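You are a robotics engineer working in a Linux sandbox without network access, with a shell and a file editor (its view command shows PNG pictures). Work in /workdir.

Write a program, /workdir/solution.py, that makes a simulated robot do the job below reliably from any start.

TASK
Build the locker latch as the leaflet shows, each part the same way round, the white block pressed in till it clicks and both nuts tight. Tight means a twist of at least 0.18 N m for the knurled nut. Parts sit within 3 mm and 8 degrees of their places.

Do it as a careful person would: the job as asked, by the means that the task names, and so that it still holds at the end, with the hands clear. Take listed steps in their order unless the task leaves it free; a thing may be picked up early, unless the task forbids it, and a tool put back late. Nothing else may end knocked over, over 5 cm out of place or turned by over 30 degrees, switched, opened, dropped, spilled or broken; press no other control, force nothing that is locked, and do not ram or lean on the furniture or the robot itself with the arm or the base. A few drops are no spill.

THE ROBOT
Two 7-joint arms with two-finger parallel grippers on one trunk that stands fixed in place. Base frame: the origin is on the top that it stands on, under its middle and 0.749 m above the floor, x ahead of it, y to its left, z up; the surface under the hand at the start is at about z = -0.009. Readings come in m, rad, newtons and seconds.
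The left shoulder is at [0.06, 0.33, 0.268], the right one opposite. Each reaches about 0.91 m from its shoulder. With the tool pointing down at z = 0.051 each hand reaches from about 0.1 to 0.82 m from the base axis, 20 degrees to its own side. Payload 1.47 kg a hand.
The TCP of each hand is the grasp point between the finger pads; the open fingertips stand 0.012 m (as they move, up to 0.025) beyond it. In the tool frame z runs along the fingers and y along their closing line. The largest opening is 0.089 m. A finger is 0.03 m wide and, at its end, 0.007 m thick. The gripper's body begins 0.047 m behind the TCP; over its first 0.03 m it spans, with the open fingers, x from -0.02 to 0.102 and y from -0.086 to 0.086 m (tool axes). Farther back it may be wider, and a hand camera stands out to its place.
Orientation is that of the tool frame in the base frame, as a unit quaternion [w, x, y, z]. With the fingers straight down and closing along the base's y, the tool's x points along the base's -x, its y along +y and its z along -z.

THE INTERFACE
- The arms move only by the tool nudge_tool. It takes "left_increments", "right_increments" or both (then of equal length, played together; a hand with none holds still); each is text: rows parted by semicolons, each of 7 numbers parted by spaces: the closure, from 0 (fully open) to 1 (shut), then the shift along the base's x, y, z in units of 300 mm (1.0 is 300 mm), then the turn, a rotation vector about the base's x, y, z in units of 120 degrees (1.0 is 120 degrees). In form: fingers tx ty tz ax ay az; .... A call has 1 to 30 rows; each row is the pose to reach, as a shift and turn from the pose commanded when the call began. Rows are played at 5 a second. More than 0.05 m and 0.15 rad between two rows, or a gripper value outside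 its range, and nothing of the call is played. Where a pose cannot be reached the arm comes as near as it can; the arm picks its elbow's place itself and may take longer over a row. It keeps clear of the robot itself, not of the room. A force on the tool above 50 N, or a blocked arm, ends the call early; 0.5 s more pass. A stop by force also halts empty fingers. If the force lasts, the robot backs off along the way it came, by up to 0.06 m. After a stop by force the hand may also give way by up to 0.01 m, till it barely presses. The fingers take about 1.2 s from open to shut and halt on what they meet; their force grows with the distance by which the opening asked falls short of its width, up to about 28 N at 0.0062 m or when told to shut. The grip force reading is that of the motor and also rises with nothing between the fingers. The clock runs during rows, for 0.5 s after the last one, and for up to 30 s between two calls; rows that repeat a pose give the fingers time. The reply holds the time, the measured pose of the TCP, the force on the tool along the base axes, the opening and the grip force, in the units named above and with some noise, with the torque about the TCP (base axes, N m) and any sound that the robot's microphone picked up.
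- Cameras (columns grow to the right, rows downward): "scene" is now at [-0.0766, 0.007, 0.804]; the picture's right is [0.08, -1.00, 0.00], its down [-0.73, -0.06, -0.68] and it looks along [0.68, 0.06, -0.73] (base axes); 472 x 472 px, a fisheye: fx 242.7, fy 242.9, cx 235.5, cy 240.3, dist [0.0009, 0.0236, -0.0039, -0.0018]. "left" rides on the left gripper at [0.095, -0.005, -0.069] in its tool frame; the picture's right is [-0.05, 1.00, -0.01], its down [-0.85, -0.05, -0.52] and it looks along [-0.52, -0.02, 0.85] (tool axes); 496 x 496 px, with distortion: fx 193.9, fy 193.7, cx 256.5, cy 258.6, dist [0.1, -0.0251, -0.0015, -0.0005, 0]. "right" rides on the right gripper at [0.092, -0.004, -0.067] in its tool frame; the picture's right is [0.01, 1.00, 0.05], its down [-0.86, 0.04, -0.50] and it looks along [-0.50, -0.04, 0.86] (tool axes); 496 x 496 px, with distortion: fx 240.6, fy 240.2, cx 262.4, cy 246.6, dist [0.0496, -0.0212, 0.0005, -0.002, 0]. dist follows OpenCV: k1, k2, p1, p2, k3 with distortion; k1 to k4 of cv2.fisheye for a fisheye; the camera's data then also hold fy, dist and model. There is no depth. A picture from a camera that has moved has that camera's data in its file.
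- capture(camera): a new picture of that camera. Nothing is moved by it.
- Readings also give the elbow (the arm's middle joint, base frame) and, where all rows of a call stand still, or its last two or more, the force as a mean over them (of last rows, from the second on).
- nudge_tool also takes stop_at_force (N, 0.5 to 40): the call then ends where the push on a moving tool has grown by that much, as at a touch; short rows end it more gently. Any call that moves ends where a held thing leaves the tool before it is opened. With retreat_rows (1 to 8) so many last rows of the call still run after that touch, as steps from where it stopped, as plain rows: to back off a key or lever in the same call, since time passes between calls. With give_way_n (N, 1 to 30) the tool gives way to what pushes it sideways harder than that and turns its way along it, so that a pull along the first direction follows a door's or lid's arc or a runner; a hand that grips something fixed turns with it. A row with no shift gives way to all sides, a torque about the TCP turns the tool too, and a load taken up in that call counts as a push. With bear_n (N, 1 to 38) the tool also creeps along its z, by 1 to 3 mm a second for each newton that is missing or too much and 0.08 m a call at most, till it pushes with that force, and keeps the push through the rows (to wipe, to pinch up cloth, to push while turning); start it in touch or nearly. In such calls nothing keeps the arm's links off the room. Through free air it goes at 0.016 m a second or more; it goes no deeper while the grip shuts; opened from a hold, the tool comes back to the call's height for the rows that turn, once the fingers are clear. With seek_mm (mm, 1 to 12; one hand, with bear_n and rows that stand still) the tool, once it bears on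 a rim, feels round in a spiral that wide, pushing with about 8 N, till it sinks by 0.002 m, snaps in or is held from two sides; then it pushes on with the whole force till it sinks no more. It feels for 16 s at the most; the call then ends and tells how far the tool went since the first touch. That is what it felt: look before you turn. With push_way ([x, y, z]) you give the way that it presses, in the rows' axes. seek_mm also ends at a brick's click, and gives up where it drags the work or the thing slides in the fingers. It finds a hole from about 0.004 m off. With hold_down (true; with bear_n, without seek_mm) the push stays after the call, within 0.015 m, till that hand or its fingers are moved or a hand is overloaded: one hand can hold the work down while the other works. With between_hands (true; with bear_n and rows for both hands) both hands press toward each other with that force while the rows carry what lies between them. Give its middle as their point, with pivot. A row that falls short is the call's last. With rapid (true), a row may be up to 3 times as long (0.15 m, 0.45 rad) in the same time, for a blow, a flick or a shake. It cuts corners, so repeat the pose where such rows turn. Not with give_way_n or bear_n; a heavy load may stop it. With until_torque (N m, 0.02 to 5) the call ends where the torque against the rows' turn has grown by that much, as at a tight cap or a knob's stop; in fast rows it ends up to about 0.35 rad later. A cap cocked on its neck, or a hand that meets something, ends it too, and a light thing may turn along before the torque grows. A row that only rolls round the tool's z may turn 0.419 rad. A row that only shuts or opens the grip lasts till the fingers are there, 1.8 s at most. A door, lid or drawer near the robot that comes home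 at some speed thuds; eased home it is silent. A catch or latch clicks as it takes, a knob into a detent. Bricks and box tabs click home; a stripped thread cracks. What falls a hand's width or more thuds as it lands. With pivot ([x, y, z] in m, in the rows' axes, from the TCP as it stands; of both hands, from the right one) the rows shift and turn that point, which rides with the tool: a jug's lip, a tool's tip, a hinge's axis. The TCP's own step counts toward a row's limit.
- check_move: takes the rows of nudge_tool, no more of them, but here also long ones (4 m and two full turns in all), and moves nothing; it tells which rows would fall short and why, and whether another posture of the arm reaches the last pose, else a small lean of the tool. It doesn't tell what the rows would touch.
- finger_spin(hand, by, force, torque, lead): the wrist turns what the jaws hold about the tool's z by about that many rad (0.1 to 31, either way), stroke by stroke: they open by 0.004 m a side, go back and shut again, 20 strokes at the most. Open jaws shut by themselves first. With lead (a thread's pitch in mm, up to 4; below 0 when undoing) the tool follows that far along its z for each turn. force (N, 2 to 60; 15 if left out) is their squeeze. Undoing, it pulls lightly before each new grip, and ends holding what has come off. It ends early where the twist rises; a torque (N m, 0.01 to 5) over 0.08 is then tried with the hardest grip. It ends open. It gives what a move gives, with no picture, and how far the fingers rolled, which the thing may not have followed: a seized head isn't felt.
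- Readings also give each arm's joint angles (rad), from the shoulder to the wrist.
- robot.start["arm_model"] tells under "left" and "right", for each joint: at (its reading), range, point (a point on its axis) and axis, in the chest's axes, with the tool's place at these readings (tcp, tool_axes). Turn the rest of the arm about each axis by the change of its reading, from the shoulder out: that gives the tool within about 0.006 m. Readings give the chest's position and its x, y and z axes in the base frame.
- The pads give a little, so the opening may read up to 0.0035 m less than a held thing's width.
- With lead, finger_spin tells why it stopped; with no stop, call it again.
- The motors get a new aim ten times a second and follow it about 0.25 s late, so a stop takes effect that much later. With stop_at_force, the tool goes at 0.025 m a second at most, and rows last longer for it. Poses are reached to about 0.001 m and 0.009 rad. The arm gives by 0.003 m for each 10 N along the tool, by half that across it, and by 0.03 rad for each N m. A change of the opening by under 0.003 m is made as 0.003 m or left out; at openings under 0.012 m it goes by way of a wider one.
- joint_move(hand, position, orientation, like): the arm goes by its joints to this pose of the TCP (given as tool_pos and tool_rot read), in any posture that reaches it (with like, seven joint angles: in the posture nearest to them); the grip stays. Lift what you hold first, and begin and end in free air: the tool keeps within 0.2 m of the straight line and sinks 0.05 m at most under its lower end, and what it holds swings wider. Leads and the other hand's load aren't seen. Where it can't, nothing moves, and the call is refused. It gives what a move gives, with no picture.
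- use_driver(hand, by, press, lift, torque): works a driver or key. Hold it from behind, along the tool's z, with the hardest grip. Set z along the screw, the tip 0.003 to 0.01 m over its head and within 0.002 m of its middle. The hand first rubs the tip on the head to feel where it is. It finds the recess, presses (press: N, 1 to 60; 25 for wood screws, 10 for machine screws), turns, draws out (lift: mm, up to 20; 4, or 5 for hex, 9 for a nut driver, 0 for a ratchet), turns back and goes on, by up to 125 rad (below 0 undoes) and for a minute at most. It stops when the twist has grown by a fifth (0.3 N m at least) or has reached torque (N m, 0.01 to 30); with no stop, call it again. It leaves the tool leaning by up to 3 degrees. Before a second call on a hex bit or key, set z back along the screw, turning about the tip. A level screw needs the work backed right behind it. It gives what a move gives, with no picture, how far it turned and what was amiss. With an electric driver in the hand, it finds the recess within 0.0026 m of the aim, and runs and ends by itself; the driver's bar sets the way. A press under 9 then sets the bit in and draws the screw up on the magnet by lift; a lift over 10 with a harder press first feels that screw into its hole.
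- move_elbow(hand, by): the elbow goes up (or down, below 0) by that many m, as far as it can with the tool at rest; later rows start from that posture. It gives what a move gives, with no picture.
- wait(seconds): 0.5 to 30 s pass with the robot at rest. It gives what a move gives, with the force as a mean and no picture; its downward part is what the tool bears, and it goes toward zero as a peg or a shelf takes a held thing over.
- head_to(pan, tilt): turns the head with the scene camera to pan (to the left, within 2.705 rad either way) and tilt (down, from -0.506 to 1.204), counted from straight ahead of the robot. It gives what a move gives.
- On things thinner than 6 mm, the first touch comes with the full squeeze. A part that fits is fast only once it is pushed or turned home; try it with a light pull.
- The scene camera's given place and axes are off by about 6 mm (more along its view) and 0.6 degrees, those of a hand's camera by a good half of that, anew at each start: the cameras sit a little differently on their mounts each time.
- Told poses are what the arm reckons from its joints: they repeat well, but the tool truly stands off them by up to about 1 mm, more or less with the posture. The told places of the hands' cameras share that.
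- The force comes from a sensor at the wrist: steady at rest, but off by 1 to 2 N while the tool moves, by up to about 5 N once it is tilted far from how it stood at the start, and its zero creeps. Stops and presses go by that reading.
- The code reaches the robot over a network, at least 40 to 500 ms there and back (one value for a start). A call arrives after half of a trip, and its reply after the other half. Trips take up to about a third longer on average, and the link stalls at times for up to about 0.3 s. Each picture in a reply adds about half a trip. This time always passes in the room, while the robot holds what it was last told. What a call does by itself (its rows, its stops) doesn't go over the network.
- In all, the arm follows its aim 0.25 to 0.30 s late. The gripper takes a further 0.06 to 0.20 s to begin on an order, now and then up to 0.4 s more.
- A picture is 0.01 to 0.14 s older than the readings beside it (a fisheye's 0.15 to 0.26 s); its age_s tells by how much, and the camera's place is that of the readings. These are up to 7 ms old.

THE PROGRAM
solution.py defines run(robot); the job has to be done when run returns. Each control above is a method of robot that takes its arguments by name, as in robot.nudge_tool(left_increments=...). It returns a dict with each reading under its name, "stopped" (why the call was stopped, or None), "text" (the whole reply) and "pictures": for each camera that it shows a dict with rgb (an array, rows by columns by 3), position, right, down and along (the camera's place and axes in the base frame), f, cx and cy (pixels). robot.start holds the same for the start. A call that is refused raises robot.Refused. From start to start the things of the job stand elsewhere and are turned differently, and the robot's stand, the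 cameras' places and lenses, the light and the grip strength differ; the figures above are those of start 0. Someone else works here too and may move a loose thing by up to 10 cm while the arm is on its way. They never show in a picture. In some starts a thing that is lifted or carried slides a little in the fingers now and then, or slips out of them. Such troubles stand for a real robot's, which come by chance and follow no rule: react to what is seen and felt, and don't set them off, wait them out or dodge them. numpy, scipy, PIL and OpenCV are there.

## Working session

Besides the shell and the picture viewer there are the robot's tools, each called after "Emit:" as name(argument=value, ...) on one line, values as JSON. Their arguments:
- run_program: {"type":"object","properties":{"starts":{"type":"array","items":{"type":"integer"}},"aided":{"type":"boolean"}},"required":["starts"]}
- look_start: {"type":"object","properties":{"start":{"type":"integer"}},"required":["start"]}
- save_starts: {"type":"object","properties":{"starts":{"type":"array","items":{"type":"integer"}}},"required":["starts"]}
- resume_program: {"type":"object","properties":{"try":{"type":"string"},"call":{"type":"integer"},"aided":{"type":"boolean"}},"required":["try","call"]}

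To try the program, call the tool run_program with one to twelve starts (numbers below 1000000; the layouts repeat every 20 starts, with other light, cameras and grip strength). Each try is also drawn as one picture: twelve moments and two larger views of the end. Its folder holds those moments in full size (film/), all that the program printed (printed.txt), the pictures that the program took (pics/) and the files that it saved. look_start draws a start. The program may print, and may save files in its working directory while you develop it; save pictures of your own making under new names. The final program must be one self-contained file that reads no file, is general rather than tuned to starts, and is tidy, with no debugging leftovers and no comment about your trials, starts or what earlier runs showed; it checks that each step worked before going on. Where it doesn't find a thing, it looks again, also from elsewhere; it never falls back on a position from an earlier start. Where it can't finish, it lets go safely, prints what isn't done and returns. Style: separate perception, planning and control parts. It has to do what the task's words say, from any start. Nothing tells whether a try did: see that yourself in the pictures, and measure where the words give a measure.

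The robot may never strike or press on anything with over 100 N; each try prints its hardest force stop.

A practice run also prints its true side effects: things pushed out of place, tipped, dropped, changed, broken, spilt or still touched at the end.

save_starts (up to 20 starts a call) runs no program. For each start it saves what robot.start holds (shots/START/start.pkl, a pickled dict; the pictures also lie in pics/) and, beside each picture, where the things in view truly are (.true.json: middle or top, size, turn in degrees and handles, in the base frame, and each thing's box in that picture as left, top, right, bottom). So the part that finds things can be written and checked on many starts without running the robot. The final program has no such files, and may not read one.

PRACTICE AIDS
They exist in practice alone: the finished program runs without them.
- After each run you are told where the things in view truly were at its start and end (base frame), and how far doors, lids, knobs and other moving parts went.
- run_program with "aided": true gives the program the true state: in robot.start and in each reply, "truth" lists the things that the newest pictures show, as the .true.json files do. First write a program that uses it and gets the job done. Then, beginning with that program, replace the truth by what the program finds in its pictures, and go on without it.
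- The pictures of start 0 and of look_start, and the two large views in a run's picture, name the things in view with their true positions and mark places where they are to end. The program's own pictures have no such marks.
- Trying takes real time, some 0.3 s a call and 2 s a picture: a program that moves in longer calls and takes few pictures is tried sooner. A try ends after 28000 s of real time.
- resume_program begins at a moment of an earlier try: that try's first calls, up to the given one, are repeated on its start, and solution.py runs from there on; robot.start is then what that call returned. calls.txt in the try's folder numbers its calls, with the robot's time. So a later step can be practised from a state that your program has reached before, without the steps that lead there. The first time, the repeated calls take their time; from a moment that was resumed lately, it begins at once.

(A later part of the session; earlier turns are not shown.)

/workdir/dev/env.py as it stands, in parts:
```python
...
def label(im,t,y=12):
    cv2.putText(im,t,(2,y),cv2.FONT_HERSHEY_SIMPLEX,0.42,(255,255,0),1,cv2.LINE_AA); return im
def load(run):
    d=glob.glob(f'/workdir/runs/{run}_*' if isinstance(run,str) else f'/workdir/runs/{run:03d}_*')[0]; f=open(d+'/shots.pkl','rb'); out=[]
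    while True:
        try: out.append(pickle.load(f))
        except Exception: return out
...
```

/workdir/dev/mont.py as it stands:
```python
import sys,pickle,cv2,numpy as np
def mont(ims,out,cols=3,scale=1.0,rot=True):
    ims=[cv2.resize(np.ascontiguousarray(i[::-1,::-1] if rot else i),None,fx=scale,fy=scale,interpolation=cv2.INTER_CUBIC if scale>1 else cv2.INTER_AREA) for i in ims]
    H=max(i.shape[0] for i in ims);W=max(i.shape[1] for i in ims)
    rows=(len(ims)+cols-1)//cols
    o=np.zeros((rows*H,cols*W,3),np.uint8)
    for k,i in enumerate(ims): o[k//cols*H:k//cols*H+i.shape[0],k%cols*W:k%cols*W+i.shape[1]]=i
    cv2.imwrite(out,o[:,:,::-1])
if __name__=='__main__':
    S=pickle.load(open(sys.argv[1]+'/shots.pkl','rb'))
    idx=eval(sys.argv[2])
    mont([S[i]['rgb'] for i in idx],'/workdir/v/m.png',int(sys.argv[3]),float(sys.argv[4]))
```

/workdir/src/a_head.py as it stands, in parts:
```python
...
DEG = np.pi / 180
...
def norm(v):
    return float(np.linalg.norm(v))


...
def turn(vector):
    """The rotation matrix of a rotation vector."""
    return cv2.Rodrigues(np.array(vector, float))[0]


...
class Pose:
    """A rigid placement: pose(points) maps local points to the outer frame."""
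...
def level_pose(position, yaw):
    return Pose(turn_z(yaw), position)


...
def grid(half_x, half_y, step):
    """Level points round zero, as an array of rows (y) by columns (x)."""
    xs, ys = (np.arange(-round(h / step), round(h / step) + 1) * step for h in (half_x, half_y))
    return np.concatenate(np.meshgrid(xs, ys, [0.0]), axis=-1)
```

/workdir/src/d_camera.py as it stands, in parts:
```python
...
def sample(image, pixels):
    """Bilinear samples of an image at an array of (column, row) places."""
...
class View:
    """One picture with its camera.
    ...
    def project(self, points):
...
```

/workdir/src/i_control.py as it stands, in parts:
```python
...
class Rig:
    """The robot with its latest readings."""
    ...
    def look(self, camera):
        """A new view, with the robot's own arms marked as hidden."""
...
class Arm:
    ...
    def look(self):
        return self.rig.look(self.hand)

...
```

Emit:
run_program(starts=[2,3,4,5,10,11,13,14,16,17,18,8], aided=true)

```text
start 2: the program ran to its end; ended at 126 s after 90 calls; force stops 0; side effects: none; picture: runs/012_start2/film.png
truly, at the start (base frame, m): brass bush middle [0.286, 0.23, 0.012], turned -42.0 degrees; latch claw middle [0.515, 0.262, 0.009], turned -91.0 degrees; latch pawl middle [0.504, 0.357, 0.009], turned -125.0 degrees; solenoid middle [0.427, -0.103, 0.013], turned -170.0 degrees; door sensor middle [0.32, 0.329, 0.011], turned 6.0 degrees; door ejector middle [0.187, 0.157, -0.001], turned -1.0 degrees; relay circuit middle [0.336, 0.151, 0.012], turned 158.0 degrees; spacer middle [0.496, -0.156, 0.014], turned -117.0 degrees; spacer middle [0.246, -0.399, -0.002], turned -140.0 degrees; latch cover middle [0.393, -0.236, 0.021],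 turned 76.0 degrees; knurled nut middle [0.225, -0.29, 0.01], turned -82.0 degrees; knurled nut middle [0.291, -0.264, 0.01], turned -158.0 degrees; latch kit board middle [0.372, 0.003, 0.001], turned -97.0 degrees; latch case middle [0.339, 0.007, 0.023], turned -97.0 degrees; leaflet middle [0.638, 0.002, 0.124], turned -97.0 degrees; red t-shirt middle [0.487, 0.502, 0.029], its own corners (two of the hem, then the upper outer ends) [[0.421, 0.516, -0.003], [0.481, 0.503, -0.002], [0.511, 0.409, 0.002], [0.438, 0.57, -0.003]], the middle of its top edge [0.586, 0.466, -0.002], 18% lying open
truly, at the end (base frame, m): latch claw middle [0.515, 0.262, 0.009], turned -91.0 degrees; latch pawl middle [0.504, 0.357, 0.009], turned -125.0 degrees; solenoid middle [0.427, -0.103, 0.013], turned -170.0 degrees; door sensor middle [0.32, 0.329, 0.011], turned 6.0 degrees; relay circuit middle [0.336, 0.151, 0.012], turned 158.0 degrees; spacer middle [0.246, -0.399, -0.002], turned -140.0 degrees; latch cover middle [0.393, -0.236, 0.021], turned 76.0 degrees; knurled nut middle [0.225, -0.29, 0.01], turned -82.0 degrees; knurled nut middle [0.291, -0.264, 0.01], turned -158.0 degrees; red t-shirt middle [0.487, 0.502, 0.029], its own corners (two of the hem, then the upper outer ends) [[0.421, 0.516, -0.003], [0.481, 0.503, -0.002], [0.511, 0.409, 0.002], [0.438, 0.57, -0.003]], the middle of its top edge [0.586, 0.466, -0.002], 18% lying open; returns basket middle [0.495, 0.492, 0.026], turned -97.0 degrees

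start 3: the program ran to its end; ended at 110 s after 90 calls; force stops 0; side effects: none; picture: runs/012_start3/film.png
truly, at the start (base frame, m): brass bush middle [0.212, 0.249, 0.0], turned 55.0 degrees; brass bush middle [0.289, 0.123, 0.011], turned -39.0 degrees; latch claw middle [0.366, 0.137, 0.008], turned -115.0 degrees; latch pawl middle [0.373, 0.312, 0.008], turned 48.0 degrees; solenoid middle [0.497, 0.272, 0.012], turned 28.0 degrees; door sensor middle [0.521, 0.171, 0.01], turned -131.0 degrees; door ejector middle [0.293, 0.309, 0.01], turned -16.0 degrees; relay circuit middle [0.503, 0.334, 0.011], turned 127.0 degrees; spacer middle [0.319, -0.382, 0.002], turned 119.0 degrees; latch cover middle [0.382, -0.218, 0.021], turned -8.0 degrees; terminal block middle [0.124, -0.107, -0.003], turned 40.0 degrees; knurled nut middle [0.202, -0.344, 0.01], turned 89.0 degrees; knurled nut middle [0.289, -0.304, 0.01], turned 71.0 degrees; latch case middle [0.337, 0.008, 0.022], turned -97.0 degrees; latch kit board middle [0.37, 0.003, 0.0], turned -97.0 degrees; leaflet middle [0.639, 0.002, 0.123], turned -99.0 degrees
truly, at the end (base frame, m): latch claw middle [0.366, 0.137, 0.008], turned -115.0 degrees; latch pawl middle [0.373, 0.312, 0.008], turned 48.0 degrees; solenoid middle [0.497, 0.272, 0.012], turned 28.0 degrees; door ejector middle [0.293, 0.309, 0.01], turned -16.0 degrees; relay circuit middle [0.503, 0.334, 0.011], turned 127.0 degrees; spacer middle [0.319, -0.382, 0.002], turned 119.0 degrees; spacer middle [0.162, -0.199, 0.002], turned 5.0 degrees; latch cover middle [0.382, -0.218, 0.021], turned -8.0 degrees; knurled nut middle [0.202, -0.344, 0.01], turned 89.0 degrees; knurled nut middle [0.289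, -0.304, 0.01], turned 71.0 degrees; red t-shirt middle [0.492, 0.5, 0.027], its own corners (two of the hem, then the upper outer ends) [[0.426, 0.515, -0.004], [0.486, 0.501, -0.004], [0.514, 0.406, -0.002], [0.444, 0.569, -0.004]], the middle of its top edge [0.591, 0.463, -0.004], 19% lying open; returns basket middle [0.5, 0.49, 0.023], turned -97.0 degrees

start 4: the program ran to its end; ended at 121 s after 90 calls; force stops 0; side effects: none; picture: runs/012_start4/film.png
truly, at the start (base frame, m): brass bush middle [0.212, 0.22, 0.012], turned -149.0 degrees; brass bush middle [0.263, 0.122, 0.012], turned 89.0 degrees; latch claw middle [0.42, 0.093, 0.009], turned -120.0 degrees; latch pawl middle [0.414, 0.318, 0.009], turned 90.0 degrees; solenoid middle [0.455, -0.112, 0.013], turned 136.0 degrees; door sensor middle [0.441, 0.172, 0.011], turned -103.0 degrees; door ejector middle [0.153, 0.162, 0.0], turned 5.0 degrees; relay circuit middle [0.399, 0.233, 0.012], turned -158.0 degrees; spacer middle [0.495, -0.006, 0.014], turned -110.0 degrees; spacer middle [0.295, -0.37, 0.014], turned -160.0 degrees; latch cover middle [0.443, -0.243, 0.022], turned 86.0 degrees; terminal block middle [0.338, -0.203, 0.01], turned -76.0 degrees; knurled nut middle [0.212, -0.245, -0.001], turned -155.0 degrees; knurled nut middle [0.336, -0.326, 0.011], turned 83.0 degrees; leaflet middle [0.629, -0.008, 0.124], turned -86.0 degrees; latch case middle [0.33, -0.025, 0.023], turned -84.0 degrees
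truly, at the end (base frame, m): brass bush middle [0.212, 0.22, 0.012], turned -149.0 degrees; latch claw middle [0.42, 0.093, 0.009], turned -120.0 degrees; latch pawl middle [0.414, 0.318, 0.009], turned 90.0 degrees; solenoid middle [0.455, -0.112, 0.013], turned 136.0 degrees; door ejector middle [0.153, 0.162, 0.0], turned 5.0 degrees; relay circuit middle [0.399, 0.233, 0.012], turned -158.0 degrees; spacer middle [0.295, -0.37, 0.014], turned -160.0 degrees; latch cover middle [0.443, -0.243, 0.022], turned 86.0 degrees; knurled nut middle [0.212, -0.245, -0.001], turned -155.0 degrees; knurled nut middle [0.336, -0.326, 0.011], turned 83.0 degrees; red t-shirt middle [0.365, 0.49, 0.028], its own corners (two of the hem, then the upper outer ends) [[0.298, 0.489, -0.003], [0.359, 0.489, -0.003], [0.409, 0.404, -0.003], [0.302, 0.546, -0.003]], the middle of its top edge [0.47, 0.478, -0.003], 19% lying open; returns basket middle [0.375, 0.483, 0.024], turned -84.0 degrees

start 5: the program ran to its end; ended at 118 s after 91 calls; force stops 0; side effects: none; picture: runs/012_start5/film.png
truly, at the start (base frame, m): brass bush middle [0.306, 0.486, 0.016], turned -78.0 degrees; brass bush middle [0.291, 0.435, 0.016], turned -11.0 degrees; latch claw middle [0.46, 0.269, 0.013], turned 119.0 degrees; latch pawl middle [0.399, 0.337, 0.013], turned 116.0 degrees; solenoid middle [0.362, 0.265, 0.016], turned 53.0 degrees; door sensor middle [0.369, 0.461, 0.015], turned 18.0 degrees; door ejector middle [0.191, 0.366, 0.003], turned -75.0 degrees; relay circuit middle [0.496, 0.39, 0.016], turned -126.0 degrees; latch cover middle [0.353, -0.112, 0.025], turned 82.0 degrees; terminal block middle [0.151, -0.223, 0.013], turned -160.0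 degrees; knurled nut middle [0.113, -0.199, 0.007], turned -13.0 degrees; knurled nut middle [0.231, -0.176, 0.014], turned -2.0 degrees; leaflet middle [0.596, 0.04, 0.128], turned -105.0 degrees; latch case middle [0.308, 0.115, 0.026], turned -103.0 degrees; latch kit board middle [0.341, 0.107, 0.005], turned -103.0 degrees; red t-shirt middle [0.512, 0.589, 0.033], its own corners (two of the hem, then the upper outer ends) [[0.448, 0.611, 0.001], [0.506, 0.591, 0.002], [0.525, 0.494, 0.004], [0.471, 0.663, 0.001]], the middle of its top edge [0.606, 0.543, 0.002], 19% lying open
truly, at the end (base frame, m): brass bush middle [0.306, 0.486, 0.016], turned -78.0 degrees; brass bush middle [0.291, 0.435, 0.016], turned -11.0 degrees; latch claw middle [0.46, 0.269, 0.013], turned 119.0 degrees; latch pawl middle [0.399, 0.337, 0.013], turned 116.0 degrees; solenoid middle [0.362, 0.265, 0.016], turned 53.0 degrees; door sensor middle [0.369, 0.461, 0.015], turned 18.0 degrees; relay circuit middle [0.496, 0.39, 0.016], turned -126.0 degrees; latch cover middle [0.353, -0.112, 0.025], turned 82.0 degrees; terminal block middle [0.151, -0.223, 0.013], turned -160.0 degrees; knurled nut middle [0.113, -0.199, 0.007], turned -13.0 degrees; knurled nut middle [0.231, -0.176, 0.014], turned -2.0 degrees; red t-shirt middle [0.512, 0.589, 0.033], its own corners (two of the hem, then the upper outer ends) [[0.448, 0.611, 0.001], [0.506, 0.591, 0.002], [0.525, 0.494, 0.004], [0.471, 0.663, 0.001]], the middle of its top edge [0.606, 0.543, 0.002], 19% lying open; returns basket middle [0.519, 0.579, 0.03], turned -103.0 degrees

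start 10: the program ran to its end; ended at 124 s after 90 calls; force stops 2, the hardest at 67 N; side effects: none; picture: runs/012_start10/film.png
truly, at the start (base frame, m): brass bush middle [0.308, 0.34, 0.011], turned 74.0 degrees; brass bush middle [0.309, 0.302, 0.011], turned -24.0 degrees; latch claw middle [0.596, 0.401, -0.004], turned -36.0 degrees; latch pawl middle [0.474, 0.152, 0.008], turned -153.0 degrees; solenoid middle [0.552, 0.323, 0.011], turned -163.0 degrees; door sensor middle [0.456, 0.239, 0.009], turned 94.0 degrees; door ejector middle [0.369, 0.449, 0.009], turned -56.0 degrees; relay circuit middle [0.432, 0.43, 0.011], turned -44.0 degrees; latch cover middle [0.255, -0.079, 0.02], turned 48.0 degrees; knurled nut middle [0.063, 0.096, -0.002], turned -145.0 degrees; leaflet middle [0.539, -0.04, 0.123], turned -123.0 degrees; latch kit board middle [0.325, 0.123, 0.0], turned -123.0 degrees; latch case middle [0.297, 0.141, 0.021], turned -123.0 degrees; red t-shirt middle [0.646, 0.521, 0.027], its own corners (two of the hem, then the upper outer ends) [[0.592, 0.563, -0.004], [0.64, 0.525, -0.004], [0.626, 0.427, -0.004], [0.631, 0.604, -0.004]], the middle of its top edge [0.719, 0.447, -0.004], 19% lying open; returns basket middle [0.648, 0.51, 0.023], turned -123.0 degrees
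truly, at the end (base frame, m): brass bush middle [0.308, 0.34, 0.011], turned 74.0 degrees; brass bush middle [0.309, 0.302, 0.011], turned -24.0 degrees; latch claw middle [0.596, 0.401, -0.004], turned -36.0 degrees; latch pawl middle [0.474, 0.152, 0.008], turned -153.0 degrees; solenoid middle [0.552, 0.323, 0.011], turned -163.0 degrees; door sensor middle [0.456, 0.239, 0.009], turned 94.0 degrees; door ejector middle [0.369, 0.449, 0.009], turned -56.0 degrees; relay circuit middle [0.432, 0.43, 0.011], turned -44.0 degrees; spacer middle [0.147, -0.205, 0.001], turned -104.0 degrees; latch cover middle [0.255, -0.079, 0.02], turned 48.0 degrees; knurled nut middle [0.063, 0.096, -0.002], turned -145.0 degrees; latch case middle [0.297, 0.141, 0.021], turned -123.0 degrees

start 11: the program ran to its end; ended at 110 s after 90 calls; force stops 0; side effects: none; picture: runs/012_start11/film.png
truly, at the start (base frame, m): brass bush middle [0.189, 0.384, 0.012], turned -24.0 degrees; brass bush middle [0.168, 0.279, -0.002], turned -99.0 degrees; latch claw middle [0.417, 0.379, 0.008], turned 34.0 degrees; latch pawl middle [0.335, 0.293, 0.008], turned -108.0 degrees; solenoid middle [0.312, 0.169, 0.012], turned 135.0 degrees; door sensor middle [0.275, 0.272, 0.01], turned -99.0 degrees; door ejector middle [0.233, 0.382, 0.01], turned -45.0 degrees; relay circuit middle [0.462, 0.184, 0.012], turned 78.0 degrees; spacer middle [0.38, -0.055, 0.014], turned 53.0 degrees; latch cover middle [0.43, -0.162, 0.021], turned 109.0 degrees; knurled nut middle [0.248, -0.289, 0.01], turned -65.0 degrees; knurled nut middle [0.337, -0.169, 0.01], turned -20.0 degrees; leaflet middle [0.627, 0.076, 0.123], turned -85.0 degrees; red t-shirt middle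 [0.37, 0.564, 0.028], its own corners (two of the hem, then the upper outer ends) [[0.302, 0.564, -0.003], [0.364, 0.563, -0.003], [0.412, 0.477, -0.001], [0.308, 0.621, -0.004]], the middle of its top edge [0.474, 0.549, -0.003], 19% lying open; latch kit board middle [0.358, 0.052, 0.001], turned -85.0 degrees; returns basket middle [0.379, 0.556, 0.026], turned -85.0 degrees
truly, at the end (base frame, m): brass bush middle [0.189, 0.384, 0.012], turned -24.0 degrees; brass bush middle [0.168, 0.279, -0.002], turned -99.0 degrees; latch claw middle [0.417, 0.379, 0.008], turned 34.0 degrees; latch pawl middle [0.335, 0.293, 0.008], turned -108.0 degrees; solenoid middle [0.312, 0.169, 0.012], turned 135.0 degrees; door sensor middle [0.275, 0.272, 0.01], turned -99.0 degrees; door ejector middle [0.233, 0.382, 0.01], turned -45.0 degrees; relay circuit middle [0.462, 0.184, 0.012], turned 78.0 degrees; latch cover middle [0.43, -0.162, 0.021], turned 109.0 degrees; knurled nut middle [0.248, -0.289, 0.01], turned -65.0 degrees; red t-shirt middle [0.37, 0.564, 0.028], its own corners (two of the hem, then the upper outer ends) [[0.302, 0.564, -0.003], [0.364, 0.563, -0.003], [0.412, 0.477, -0.001], [0.308, 0.621, -0.004]], the middle of its top edge [0.474, 0.549, -0.003], 19% lying open; returns basket middle [0.379, 0.556, 0.026], turned -85.0 degrees

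start 13: the program ran to its end; ended at 113 s after 92 calls; force stops 0; side effects: none; picture: runs/012_start13/film.png
truly, at the start (base frame, m): brass bush middle [0.304, 0.342, 0.011], turned 146.0 degrees; brass bush middle [0.255, 0.355, 0.011], turned 90.0 degrees; latch claw middle [0.499, 0.364, 0.008], turned -161.0 degrees; latch pawl middle [0.353, 0.459, 0.008], turned 39.0 degrees; solenoid middle [0.41, 0.275, 0.012], turned -39.0 degrees; door sensor middle [0.394, 0.446, 0.01], turned -50.0 degrees; door ejector middle [0.293, 0.279, 0.01], turned 15.0 degrees; relay circuit middle [0.482, 0.47, 0.011], turned -180.0 degrees; latch cover middle [0.319, -0.112, 0.02], turned 76.0 degrees; terminal block middle [0.152, -0.186, 0.008], turned 148.0 degrees; knurled nut middle [0.239, -0.209, 0.009], turned -178.0 degrees; knurled nut middle [0.213, -0.134, 0.009], turned -119.0 degrees; leaflet middle [0.59, 0.023, 0.123], turned -103.0 degrees; latch kit board middle [0.346, 0.129, 0.0], turned -104.0 degrees; latch case middle [0.313, 0.137, 0.022], turned -104.0 degrees; red t-shirt middle [0.522, 0.609, 0.027], its own corners (two of the hem, then the upper outer ends) [[0.458, 0.631, -0.004], [0.516, 0.61, -0.004], [0.534, 0.513, -0.004], [0.482, 0.683, -0.004]], the middle of its top edge [0.616, 0.562, -0.004], 19% lying open
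truly, at the end (base frame, m): brass bush middle [0.304, 0.342, 0.011], turned 146.0 degrees; brass bush middle [0.255, 0.355, 0.011], turned 90.0 degrees; latch claw middle [0.499, 0.364, 0.008], turned -161.0 degrees; latch pawl middle [0.353, 0.459, 0.008], turned 39.0 degrees; solenoid middle [0.41, 0.275, 0.012], turned -39.0 degrees; door sensor middle [0.394, 0.446, 0.01], turned -50.0 degrees; door ejector middle [0.293, 0.279, 0.01], turned 15.0 degrees; relay circuit middle [0.482, 0.47, 0.011], turned -180.0 degrees; spacer middle [0.155, -0.238, 0.001], turned -105.0 degrees; latch cover middle [0.319, -0.112, 0.02], turned 76.0 degrees; terminal block middle [0.152, -0.186, 0.008], turned 148.0 degrees; knurled nut middle [0.239, -0.209, 0.009], turned -178.0 degrees; knurled nut middle [0.213, -0.134, 0.009], turned -119.0 degrees; red t-shirt middle [0.522, 0.609, 0.027], its own corners (two of the hem, then the upper outer ends) [[0.458, 0.631, -0.004], [0.516, 0.61, -0.004], [0.534, 0.513, -0.004], [0.482, 0.683, -0.004]], the middle of its top edge [0.616, 0.562, -0.004], 19% lying open; returns basket middle [0.528, 0.599, 0.025], turned -104.0 degrees; latch case middle [0.313, 0.137, 0.022], turned -104.0 degrees

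start 14: the program ran to its end; ended at 139 s after 90 calls; force stops 0; side effects: none; picture: runs/012_start14/film.png
truly, at the start (base frame, m): brass bush middle [0.235, 0.061, 0.016], turned -117.0 degrees; latch claw middle [0.412, 0.291, 0.013], turned -106.0 degrees; latch pawl middle [0.271, 0.245, 0.013], turned 104.0 degrees; solenoid middle [0.359, 0.262, 0.017], turned 75.0 degrees; door sensor middle [0.407, 0.174, 0.015], turned -57.0 degrees; door ejector middle [0.164, 0.235, 0.002], turned -14.0 degrees; relay circuit middle [0.264, 0.345, 0.013], turned 59.0 degrees; spacer middle [0.453, -0.335, 0.018], turned -79.0 degrees; spacer middle [0.205, -0.261, 0.007], turned -145.0 degrees; latch cover middle [0.439, -0.226, 0.025], turned -63.0 degrees; terminal block middle [0.406, -0.418, 0.002], turned 24.0 degrees; knurled nut middle [0.257, -0.402, 0.003], turned 11.0 degrees; knurled nut middle [0.327, -0.23, 0.014], turned 67.0 degrees; leaflet middle [0.621, 0.021, 0.129], turned -81.0 degrees; latch case middle [0.322, -0.024, 0.027], turned -81.0 degrees; latch kit board middle [0.355, -0.019, 0.006], turned -81.0 degrees
truly, at the end (base frame, m): latch claw middle [0.412, 0.291, 0.013], turned -106.0 degrees; latch pawl middle [0.271, 0.245, 0.013], turned 104.0 degrees; solenoid middle [0.359, 0.262, 0.017], turned 75.0 degrees; door ejector middle [0.164, 0.235, 0.002], turned -14.0 degrees; relay circuit middle [0.264, 0.345, 0.013], turned 59.0 degrees; spacer middle [0.453, -0.335, 0.018], turned -79.0 degrees; spacer middle [0.205, -0.261, 0.007], turned -145.0 degrees; latch cover middle [0.439, -0.226, 0.025], turned -63.0 degrees; terminal block middle [0.406, -0.418, 0.002], turned 24.0 degrees; knurled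 nut middle [0.257, -0.402, 0.003], turned 11.0 degrees; knurled nut middle [0.327, -0.23, 0.014], turned 67.0 degrees; red t-shirt middle [0.335, 0.492, 0.033], its own corners (two of the hem, then the upper outer ends) [[0.267, 0.488, 0.002], [0.328, 0.491, 0.002], [0.382, 0.408, 0.002], [0.269, 0.545, 0.002]], the middle of its top edge [0.439, 0.484, 0.002], 19% lying open; returns basket middle [0.345, 0.485, 0.031], turned -81.0 degrees

start 16: the program ran to its end; ended at 110 s after 90 calls; force stops 0; side effects: none; picture: runs/012_start16/film.png
truly, at the start (base frame, m): latch claw middle [0.21, 0.199, 0.012], turned 169.0 degrees; latch pawl middle [0.416, 0.378, 0.008], turned -33.0 degrees; solenoid middle [0.254, 0.406, 0.01], turned -77.0 degrees; door sensor middle [0.388, 0.217, 0.014], turned 160.0 degrees; door ejector middle [0.07, 0.189, 0.003], turned -62.0 degrees; relay circuit middle [0.296, 0.322, 0.015], turned 7.0 degrees; spacer middle [0.244, -0.171, 0.017], turned -67.0 degrees; latch cover middle [0.323, -0.164, 0.024], turned 82.0 degrees; terminal block middle [0.378, 0.158, 0.012], turned 36.0 degrees; knurled nut middle [0.273, -0.314, 0.013], turned 36.0 degrees; knurled nut middle [0.222, -0.248, 0.013], turned 34.0 degrees; leaflet middle [0.539, 0.078, 0.128], turned -88.0 degrees; latch kit board middle [0.269, 0.033, 0.005], turned -89.0 degrees; latch case middle [0.237, 0.032, 0.025], turned -89.0 degrees; red t-shirt middle [0.315, 0.543, 0.032], its own corners (two of the hem, then the upper outer ends) [[0.248, 0.548, 0.001], [0.309, 0.542, 0.001], [0.352, 0.455, 0.007], [0.257, 0.603, 0.0]], the middle of its top edge [0.418, 0.521, 0.001], 18% lying open; returns basket middle [0.324,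 0.534, 0.028], turned -89.0 degrees
truly, at the end (base frame, m): latch claw middle [0.21, 0.199, 0.012], turned 169.0 degrees; latch pawl middle [0.416, 0.378, 0.008], turned -33.0 degrees; solenoid middle [0.254, 0.406, 0.01], turned -77.0 degrees; relay circuit middle [0.296, 0.322, 0.015], turned 7.0 degrees; spacer middle [0.189, -0.316, 0.017], turned 75.0 degrees; latch cover middle [0.323, -0.164, 0.024], turned 82.0 degrees; knurled nut middle [0.273, -0.314, 0.013], turned 36.0 degrees; knurled nut middle [0.222, -0.248, 0.013], turned 34.0 degrees; red t-shirt middle [0.315, 0.543, 0.032], its own corners (two of the hem, then the upper outer ends) [[0.248, 0.548, 0.001], [0.309, 0.542, 0.001], [0.352, 0.455, 0.007], [0.257, 0.603, 0.0]], the middle of its top edge [0.418, 0.521, 0.001], 18% lying open; returns basket middle [0.324, 0.534, 0.028], turned -89.0 degrees

start 17: the program ran to its end; ended at 139 s after 91 calls; force stops 0; side effects: none; picture: runs/012_start17/film.png
truly, at the start (base frame, m): brass bush middle [0.307, 0.298, 0.014], turned 25.0 degrees; brass bush middle [0.28, 0.41, 0.014], turned -126.0 degrees; latch claw middle [0.44, 0.321, 0.01], turned 76.0 degrees; latch pawl middle [0.444, 0.246, 0.01], turned 156.0 degrees; solenoid middle [0.505, 0.413, 0.014], turned -92.0 degrees; door sensor middle [0.367, 0.366, 0.012], turned 87.0 degrees; door ejector middle [0.261, 0.332, 0.012], turned 2.0 degrees; relay circuit middle [0.365, 0.44, 0.014], turned 125.0 degrees; spacer middle [0.408, -0.172, 0.016], turned 28.0 degrees; latch cover middle [0.335, -0.121, 0.023], turned 81.0 degrees; leaflet middle [0.608, 0.05, 0.126], turned -104.0 degrees; red t-shirt middle [0.52, 0.595, 0.03], its own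 corners (two of the hem, then the upper outer ends) [[0.456, 0.617, -0.001], [0.514, 0.596, -0.001], [0.532, 0.499, -0.001], [0.479, 0.668, -0.002]], the middle of its top edge [0.614, 0.548, -0.001], 19% lying open; latch kit board middle [0.346, 0.114, 0.003], turned -104.0 degrees; latch case middle [0.313, 0.122, 0.024], turned -104.0 degrees; returns basket middle [0.526, 0.584, 0.025], turned -104.0 degrees
truly, at the end (base frame, m): brass bush middle [0.307, 0.298, 0.014], turned 25.0 degrees; brass bush middle [0.28, 0.41, 0.014], turned -126.0 degrees; latch claw middle [0.44, 0.321, 0.01], turned 76.0 degrees; latch pawl middle [0.444, 0.246, 0.01], turned 156.0 degrees; solenoid middle [0.505, 0.413, 0.014], turned -92.0 degrees; door sensor middle [0.367, 0.366, 0.012], turned 87.0 degrees; door ejector middle [0.261, 0.332, 0.012], turned 2.0 degrees; relay circuit middle [0.365, 0.44, 0.014], turned 125.0 degrees; latch cover middle [0.335, -0.121, 0.023], turned 81.0 degrees; knurled nut middle [0.167, -0.045, 0.012], turned -79.0 degrees; knurled nut middle [0.227, -0.125, 0.012], turned 172.0 degrees; red t-shirt middle [0.52, 0.595, 0.03], its own corners (two of the hem, then the upper outer ends) [[0.456, 0.617, -0.001], [0.514, 0.596, -0.001], [0.532, 0.499, -0.001], [0.479, 0.668, -0.002]], the middle of its top edge [0.614, 0.548, -0.001], 19% lying open; returns basket middle [0.526, 0.584, 0.025], turned -104.0 degrees

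start 18: the program ran to its end; ended at 123 s after 91 calls; force stops 0; side effects: none; picture: runs/012_start18/film.png
truly, at the start (base frame, m): brass bush middle [0.261, 0.392, 0.015], turned -22.0 degrees; brass bush middle [0.25, 0.444, 0.015], turned -125.0 degrees; latch claw middle [0.455, 0.225, 0.012], turned -100.0 degrees; latch pawl middle [0.462, 0.472, 0.012], turned -131.0 degrees; solenoid middle [0.336, 0.274, 0.016], turned -84.0 degrees; door sensor middle [0.334, 0.453, 0.014], turned -178.0 degrees; door ejector middle [0.192, 0.298, 0.003], turned 22.0 degrees; relay circuit middle [0.415, 0.388, 0.015], turned -180.0 degrees; spacer middle [0.315, -0.004, 0.017], turned -120.0 degrees; latch cover middle [0.367, -0.121, 0.025], turned 92.0 degrees; terminal block middle [0.304, -0.242, 0.013], turned -152.0 degrees; knurled nut middle [0.168, -0.256, 0.004], turned -20.0 degrees; knurled nut middle [0.273, -0.173, 0.014], turned 87.0 degrees; leaflet middle [0.601, 0.092, 0.127], turned -94.0 degrees; red t-shirt middle [0.445, 0.615, 0.031], its own corners (two of the hem, then the upper outer ends) [[0.379, 0.628, 0.0], [0.439, 0.616, 0.0], [0.47, 0.522, 0.003], [0.395, 0.683, 0.0]], the middle of its top edge [0.545, 0.581, 0.0], 19% lying open; returns basket middle [0.453, 0.606, 0.026], turned -96.0 degrees
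truly, at the end (base frame, m): brass bush middle [0.261, 0.392, 0.015], turned -22.0 degrees; brass bush middle [0.25, 0.444, 0.015], turned -125.0 degrees; latch claw middle [0.455, 0.225, 0.012], turned -100.0 degrees; latch pawl middle [0.462, 0.472, 0.012], turned -131.0 degrees; solenoid middle [0.336, 0.274, 0.016], turned -84.0 degrees; door sensor middle [0.334, 0.453, 0.014], turned -178.0 degrees; door ejector middle [0.192, 0.298, 0.003], turned 22.0 degrees; relay circuit middle [0.415, 0.388, 0.015], turned -180.0 degrees; latch cover middle [0.367, -0.121, 0.025], turned 92.0 degrees; terminal block middle [0.304, -0.242, 0.013], turned -152.0 degrees; knurled nut middle [0.168, -0.256, 0.004], turned -20.0 degrees; knurled nut middle [0.273, -0.173, 0.014], turned 87.0 degrees; red t-shirt middle [0.445, 0.615, 0.031], its own corners (two of the hem, then the upper outer ends) [[0.379, 0.628, 0.0], [0.439, 0.616, 0.0], [0.47, 0.522, 0.003], [0.395, 0.683, 0.0]], the middle of its top edge [0.545, 0.581, 0.0], 19% lying open; returns basket middle [0.453, 0.606, 0.026], turned -96.0 degrees

start 8: the program ran to its end; ended at 114 s after 92 calls; force stops 0; side effects: none; picture: runs/012_start8/film.png
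truly, at the start (base frame, m): latch claw middle [0.414, 0.083, 0.014], turned 151.0 degrees; latch pawl middle [0.204, -0.061, 0.014], turned 50.0 degrees; solenoid middle [0.355, 0.23, 0.018], turned 47.0 degrees; door sensor middle [0.354, 0.176, 0.016], turned 142.0 degrees; door ejector middle [0.166, 0.179, 0.016], turned -169.0 degrees; relay circuit middle [0.251, 0.131, 0.017], turned -97.0 degrees; spacer middle [0.349, -0.401, 0.019], turned 57.0 degrees; latch cover middle [0.453, -0.314, 0.026], turned 108.0 degrees; terminal block middle [0.286, -0.399, 0.014], turned -147.0 degrees; knurled nut middle [0.47, -0.473, 0.015], turned 65.0 degrees; knurled nut middle [0.386, -0.436, 0.015], turned -175.0 degrees; leaflet middle [0.617, -0.08, 0.129], turned -79.0 degrees; latch kit board middle [0.359, -0.128, 0.006], turned -77.0 degrees; latch case middle [0.326, -0.135, 0.028], turned -77.0 degrees
truly, at the end (base frame, m): latch claw middle [0.414, 0.083, 0.014], turned 151.0 degrees; latch pawl middle [0.204, -0.061, 0.014], turned 50.0 degrees; solenoid middle [0.355, 0.23, 0.018], turned 47.0 degrees; door ejector middle [0.166, 0.179, 0.016], turned -169.0 degrees; relay circuit middle [0.251, 0.131, 0.017], turned -97.0 degrees; spacer middle [0.349, -0.401, 0.019], turned 57.0 degrees; spacer middle [0.234, -0.292, 0.008], turned -32.0 degrees; latch cover middle [0.453, -0.314, 0.026], turned 108.0 degrees; terminal block middle [0.286, -0.399, 0.014], turned -147.0 degrees; knurled nut middle [0.47, -0.473, 0.015], turned 65.0 degrees; knurled nut middle [0.386, -0.436, 0.015], turned -175.0 degrees; red t-shirt middle [0.302, 0.381, 0.034], its own corners (two of the hem, then the upper outer ends) [[0.235, 0.372, 0.002], [0.296, 0.379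, 0.003], [0.356, 0.301, 0.006], [0.233, 0.429, 0.002]], the middle of its top edge [0.407, 0.38, 0.002], 18% lying open; returns basket middle [0.313, 0.375, 0.031], turned -77.0 degrees; latch case middle [0.326, -0.135, 0.028], turned -77.0 degrees
```

```bash
cd /workdir; grep -E "SETB|check_move|drift|refused" runs/012_*/log.txt | cut -c1-250; tail -qn1 runs/012_*/log.txt | cut -c1-22 | tr '\n' ' '
```

```text
runs/012_start10/log.txt:[107 c77 s21 r85] SETBACK survey [ 0.51 -0.23  0.3 ] the right arm fell short: stopped in row 10 (right hand): the arm was blocked (hand on something outside); the commanded pose is now the measured one
runs/012_start10/log.txt:[112 c82 s22 r89] SETBACK survey [ 0.31 -0.5   0.17] the right arm fell short: stopped in row 8 (right hand): the force on the tool passed its limit at 50 N (the readings are from after the stop); the commanded pose is now th
runs/012_start10/log.txt:[113 c84 s22 r90] SETBACK survey [ 0.5  -0.47  0.17] the right arm fell short: stopped in row 2 (right hand): the force on the tool passed its limit at 67 N (the readings are from after the stop); the commanded pose is now th
[123 c90 s23 r97]    > [105 c88 s26 r80] leaf [108 c90 s26 r88] leaf [132 c88 s26 r97] leaf [105 c88 s26 r82] leaf [133 c89 s26 r97] leaf [117 c89 s26 r90] leaf [120 c88 s26 r90] leaf [105 c88 s26 r81] leaf [115 c88 s26 r85] leaf [114 c89 s26 r88] leaf [109 c90 s26 r85] leaf 
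```

```bash
cd /workdir; cat >> dev/env.py <<'E'
def shots(d):
    f=open(d+'/shots.pkl','rb'); out=[]
    while True:
        try: out.append(pickle.load(f))
        except Exception: return out
DATA={int(d.split('start')[1]):d for d in ['/workdir/runs/011_start0','/workdir/runs/011_start1']+glob.glob('/workdir/runs/012_*')}
def truths(S):
    T=[]
    for p in S:
        for t in p['st'].get('truth') or []:
            if not any(u['name']==t['name'] and norm(np.subtract(u['centre'],t['centre']))<0.005 for u in T): T.append(t)
    return T
class Replay:
    class Refused(Exception): pass
    def __init__(s,S): s.S=S; s.start=dict(S[0]['st']); s.rig=Rig(s,None)
    def capture(s,camera): return dict(s.p['st'],pictures={camera:s.p})
    def view(s,i):
        s.p=s.S[i]; v=s.rig.look(s.p['cam']); v.tag=s.p['tag']; v.cam=s.p['cam']; v.i=i; return v
E
cat > /tmp/t.py <<'E'
exec(open('/workdir/dev/env.py').read())
ims=[]
for n in sorted(DATA):
    S=shots(DATA[n]); L=[t for t in truths(S) if t['name']=='leaflet'][0]; p=S[-1]; v=View(p,np.zeros(6))
    P=level_pose(L['centre'],L['yaw']*DEG)@Pose(turn([60*DEG,0,0]),[0,-0.022,0])
    g=grid(0.215,0.155,0.0009)[::-1]; im=sample(v.rgb,v.project(P(g))); im=np.clip(im*215/np.percentile(im,80,axis=(0,1)),0,255).astype(np.uint8); ims.append(label(im,str(n)))
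f=sorted(glob.glob(DATA[10]+'/film/*.png'))[-2]; ims.append(cv2.imread(f)[60:400,:,::-1])
mont(ims,'/workdir/v/m.png',4,1,False)
E
python3 /tmp/t.py
```

```text
(no output)
```

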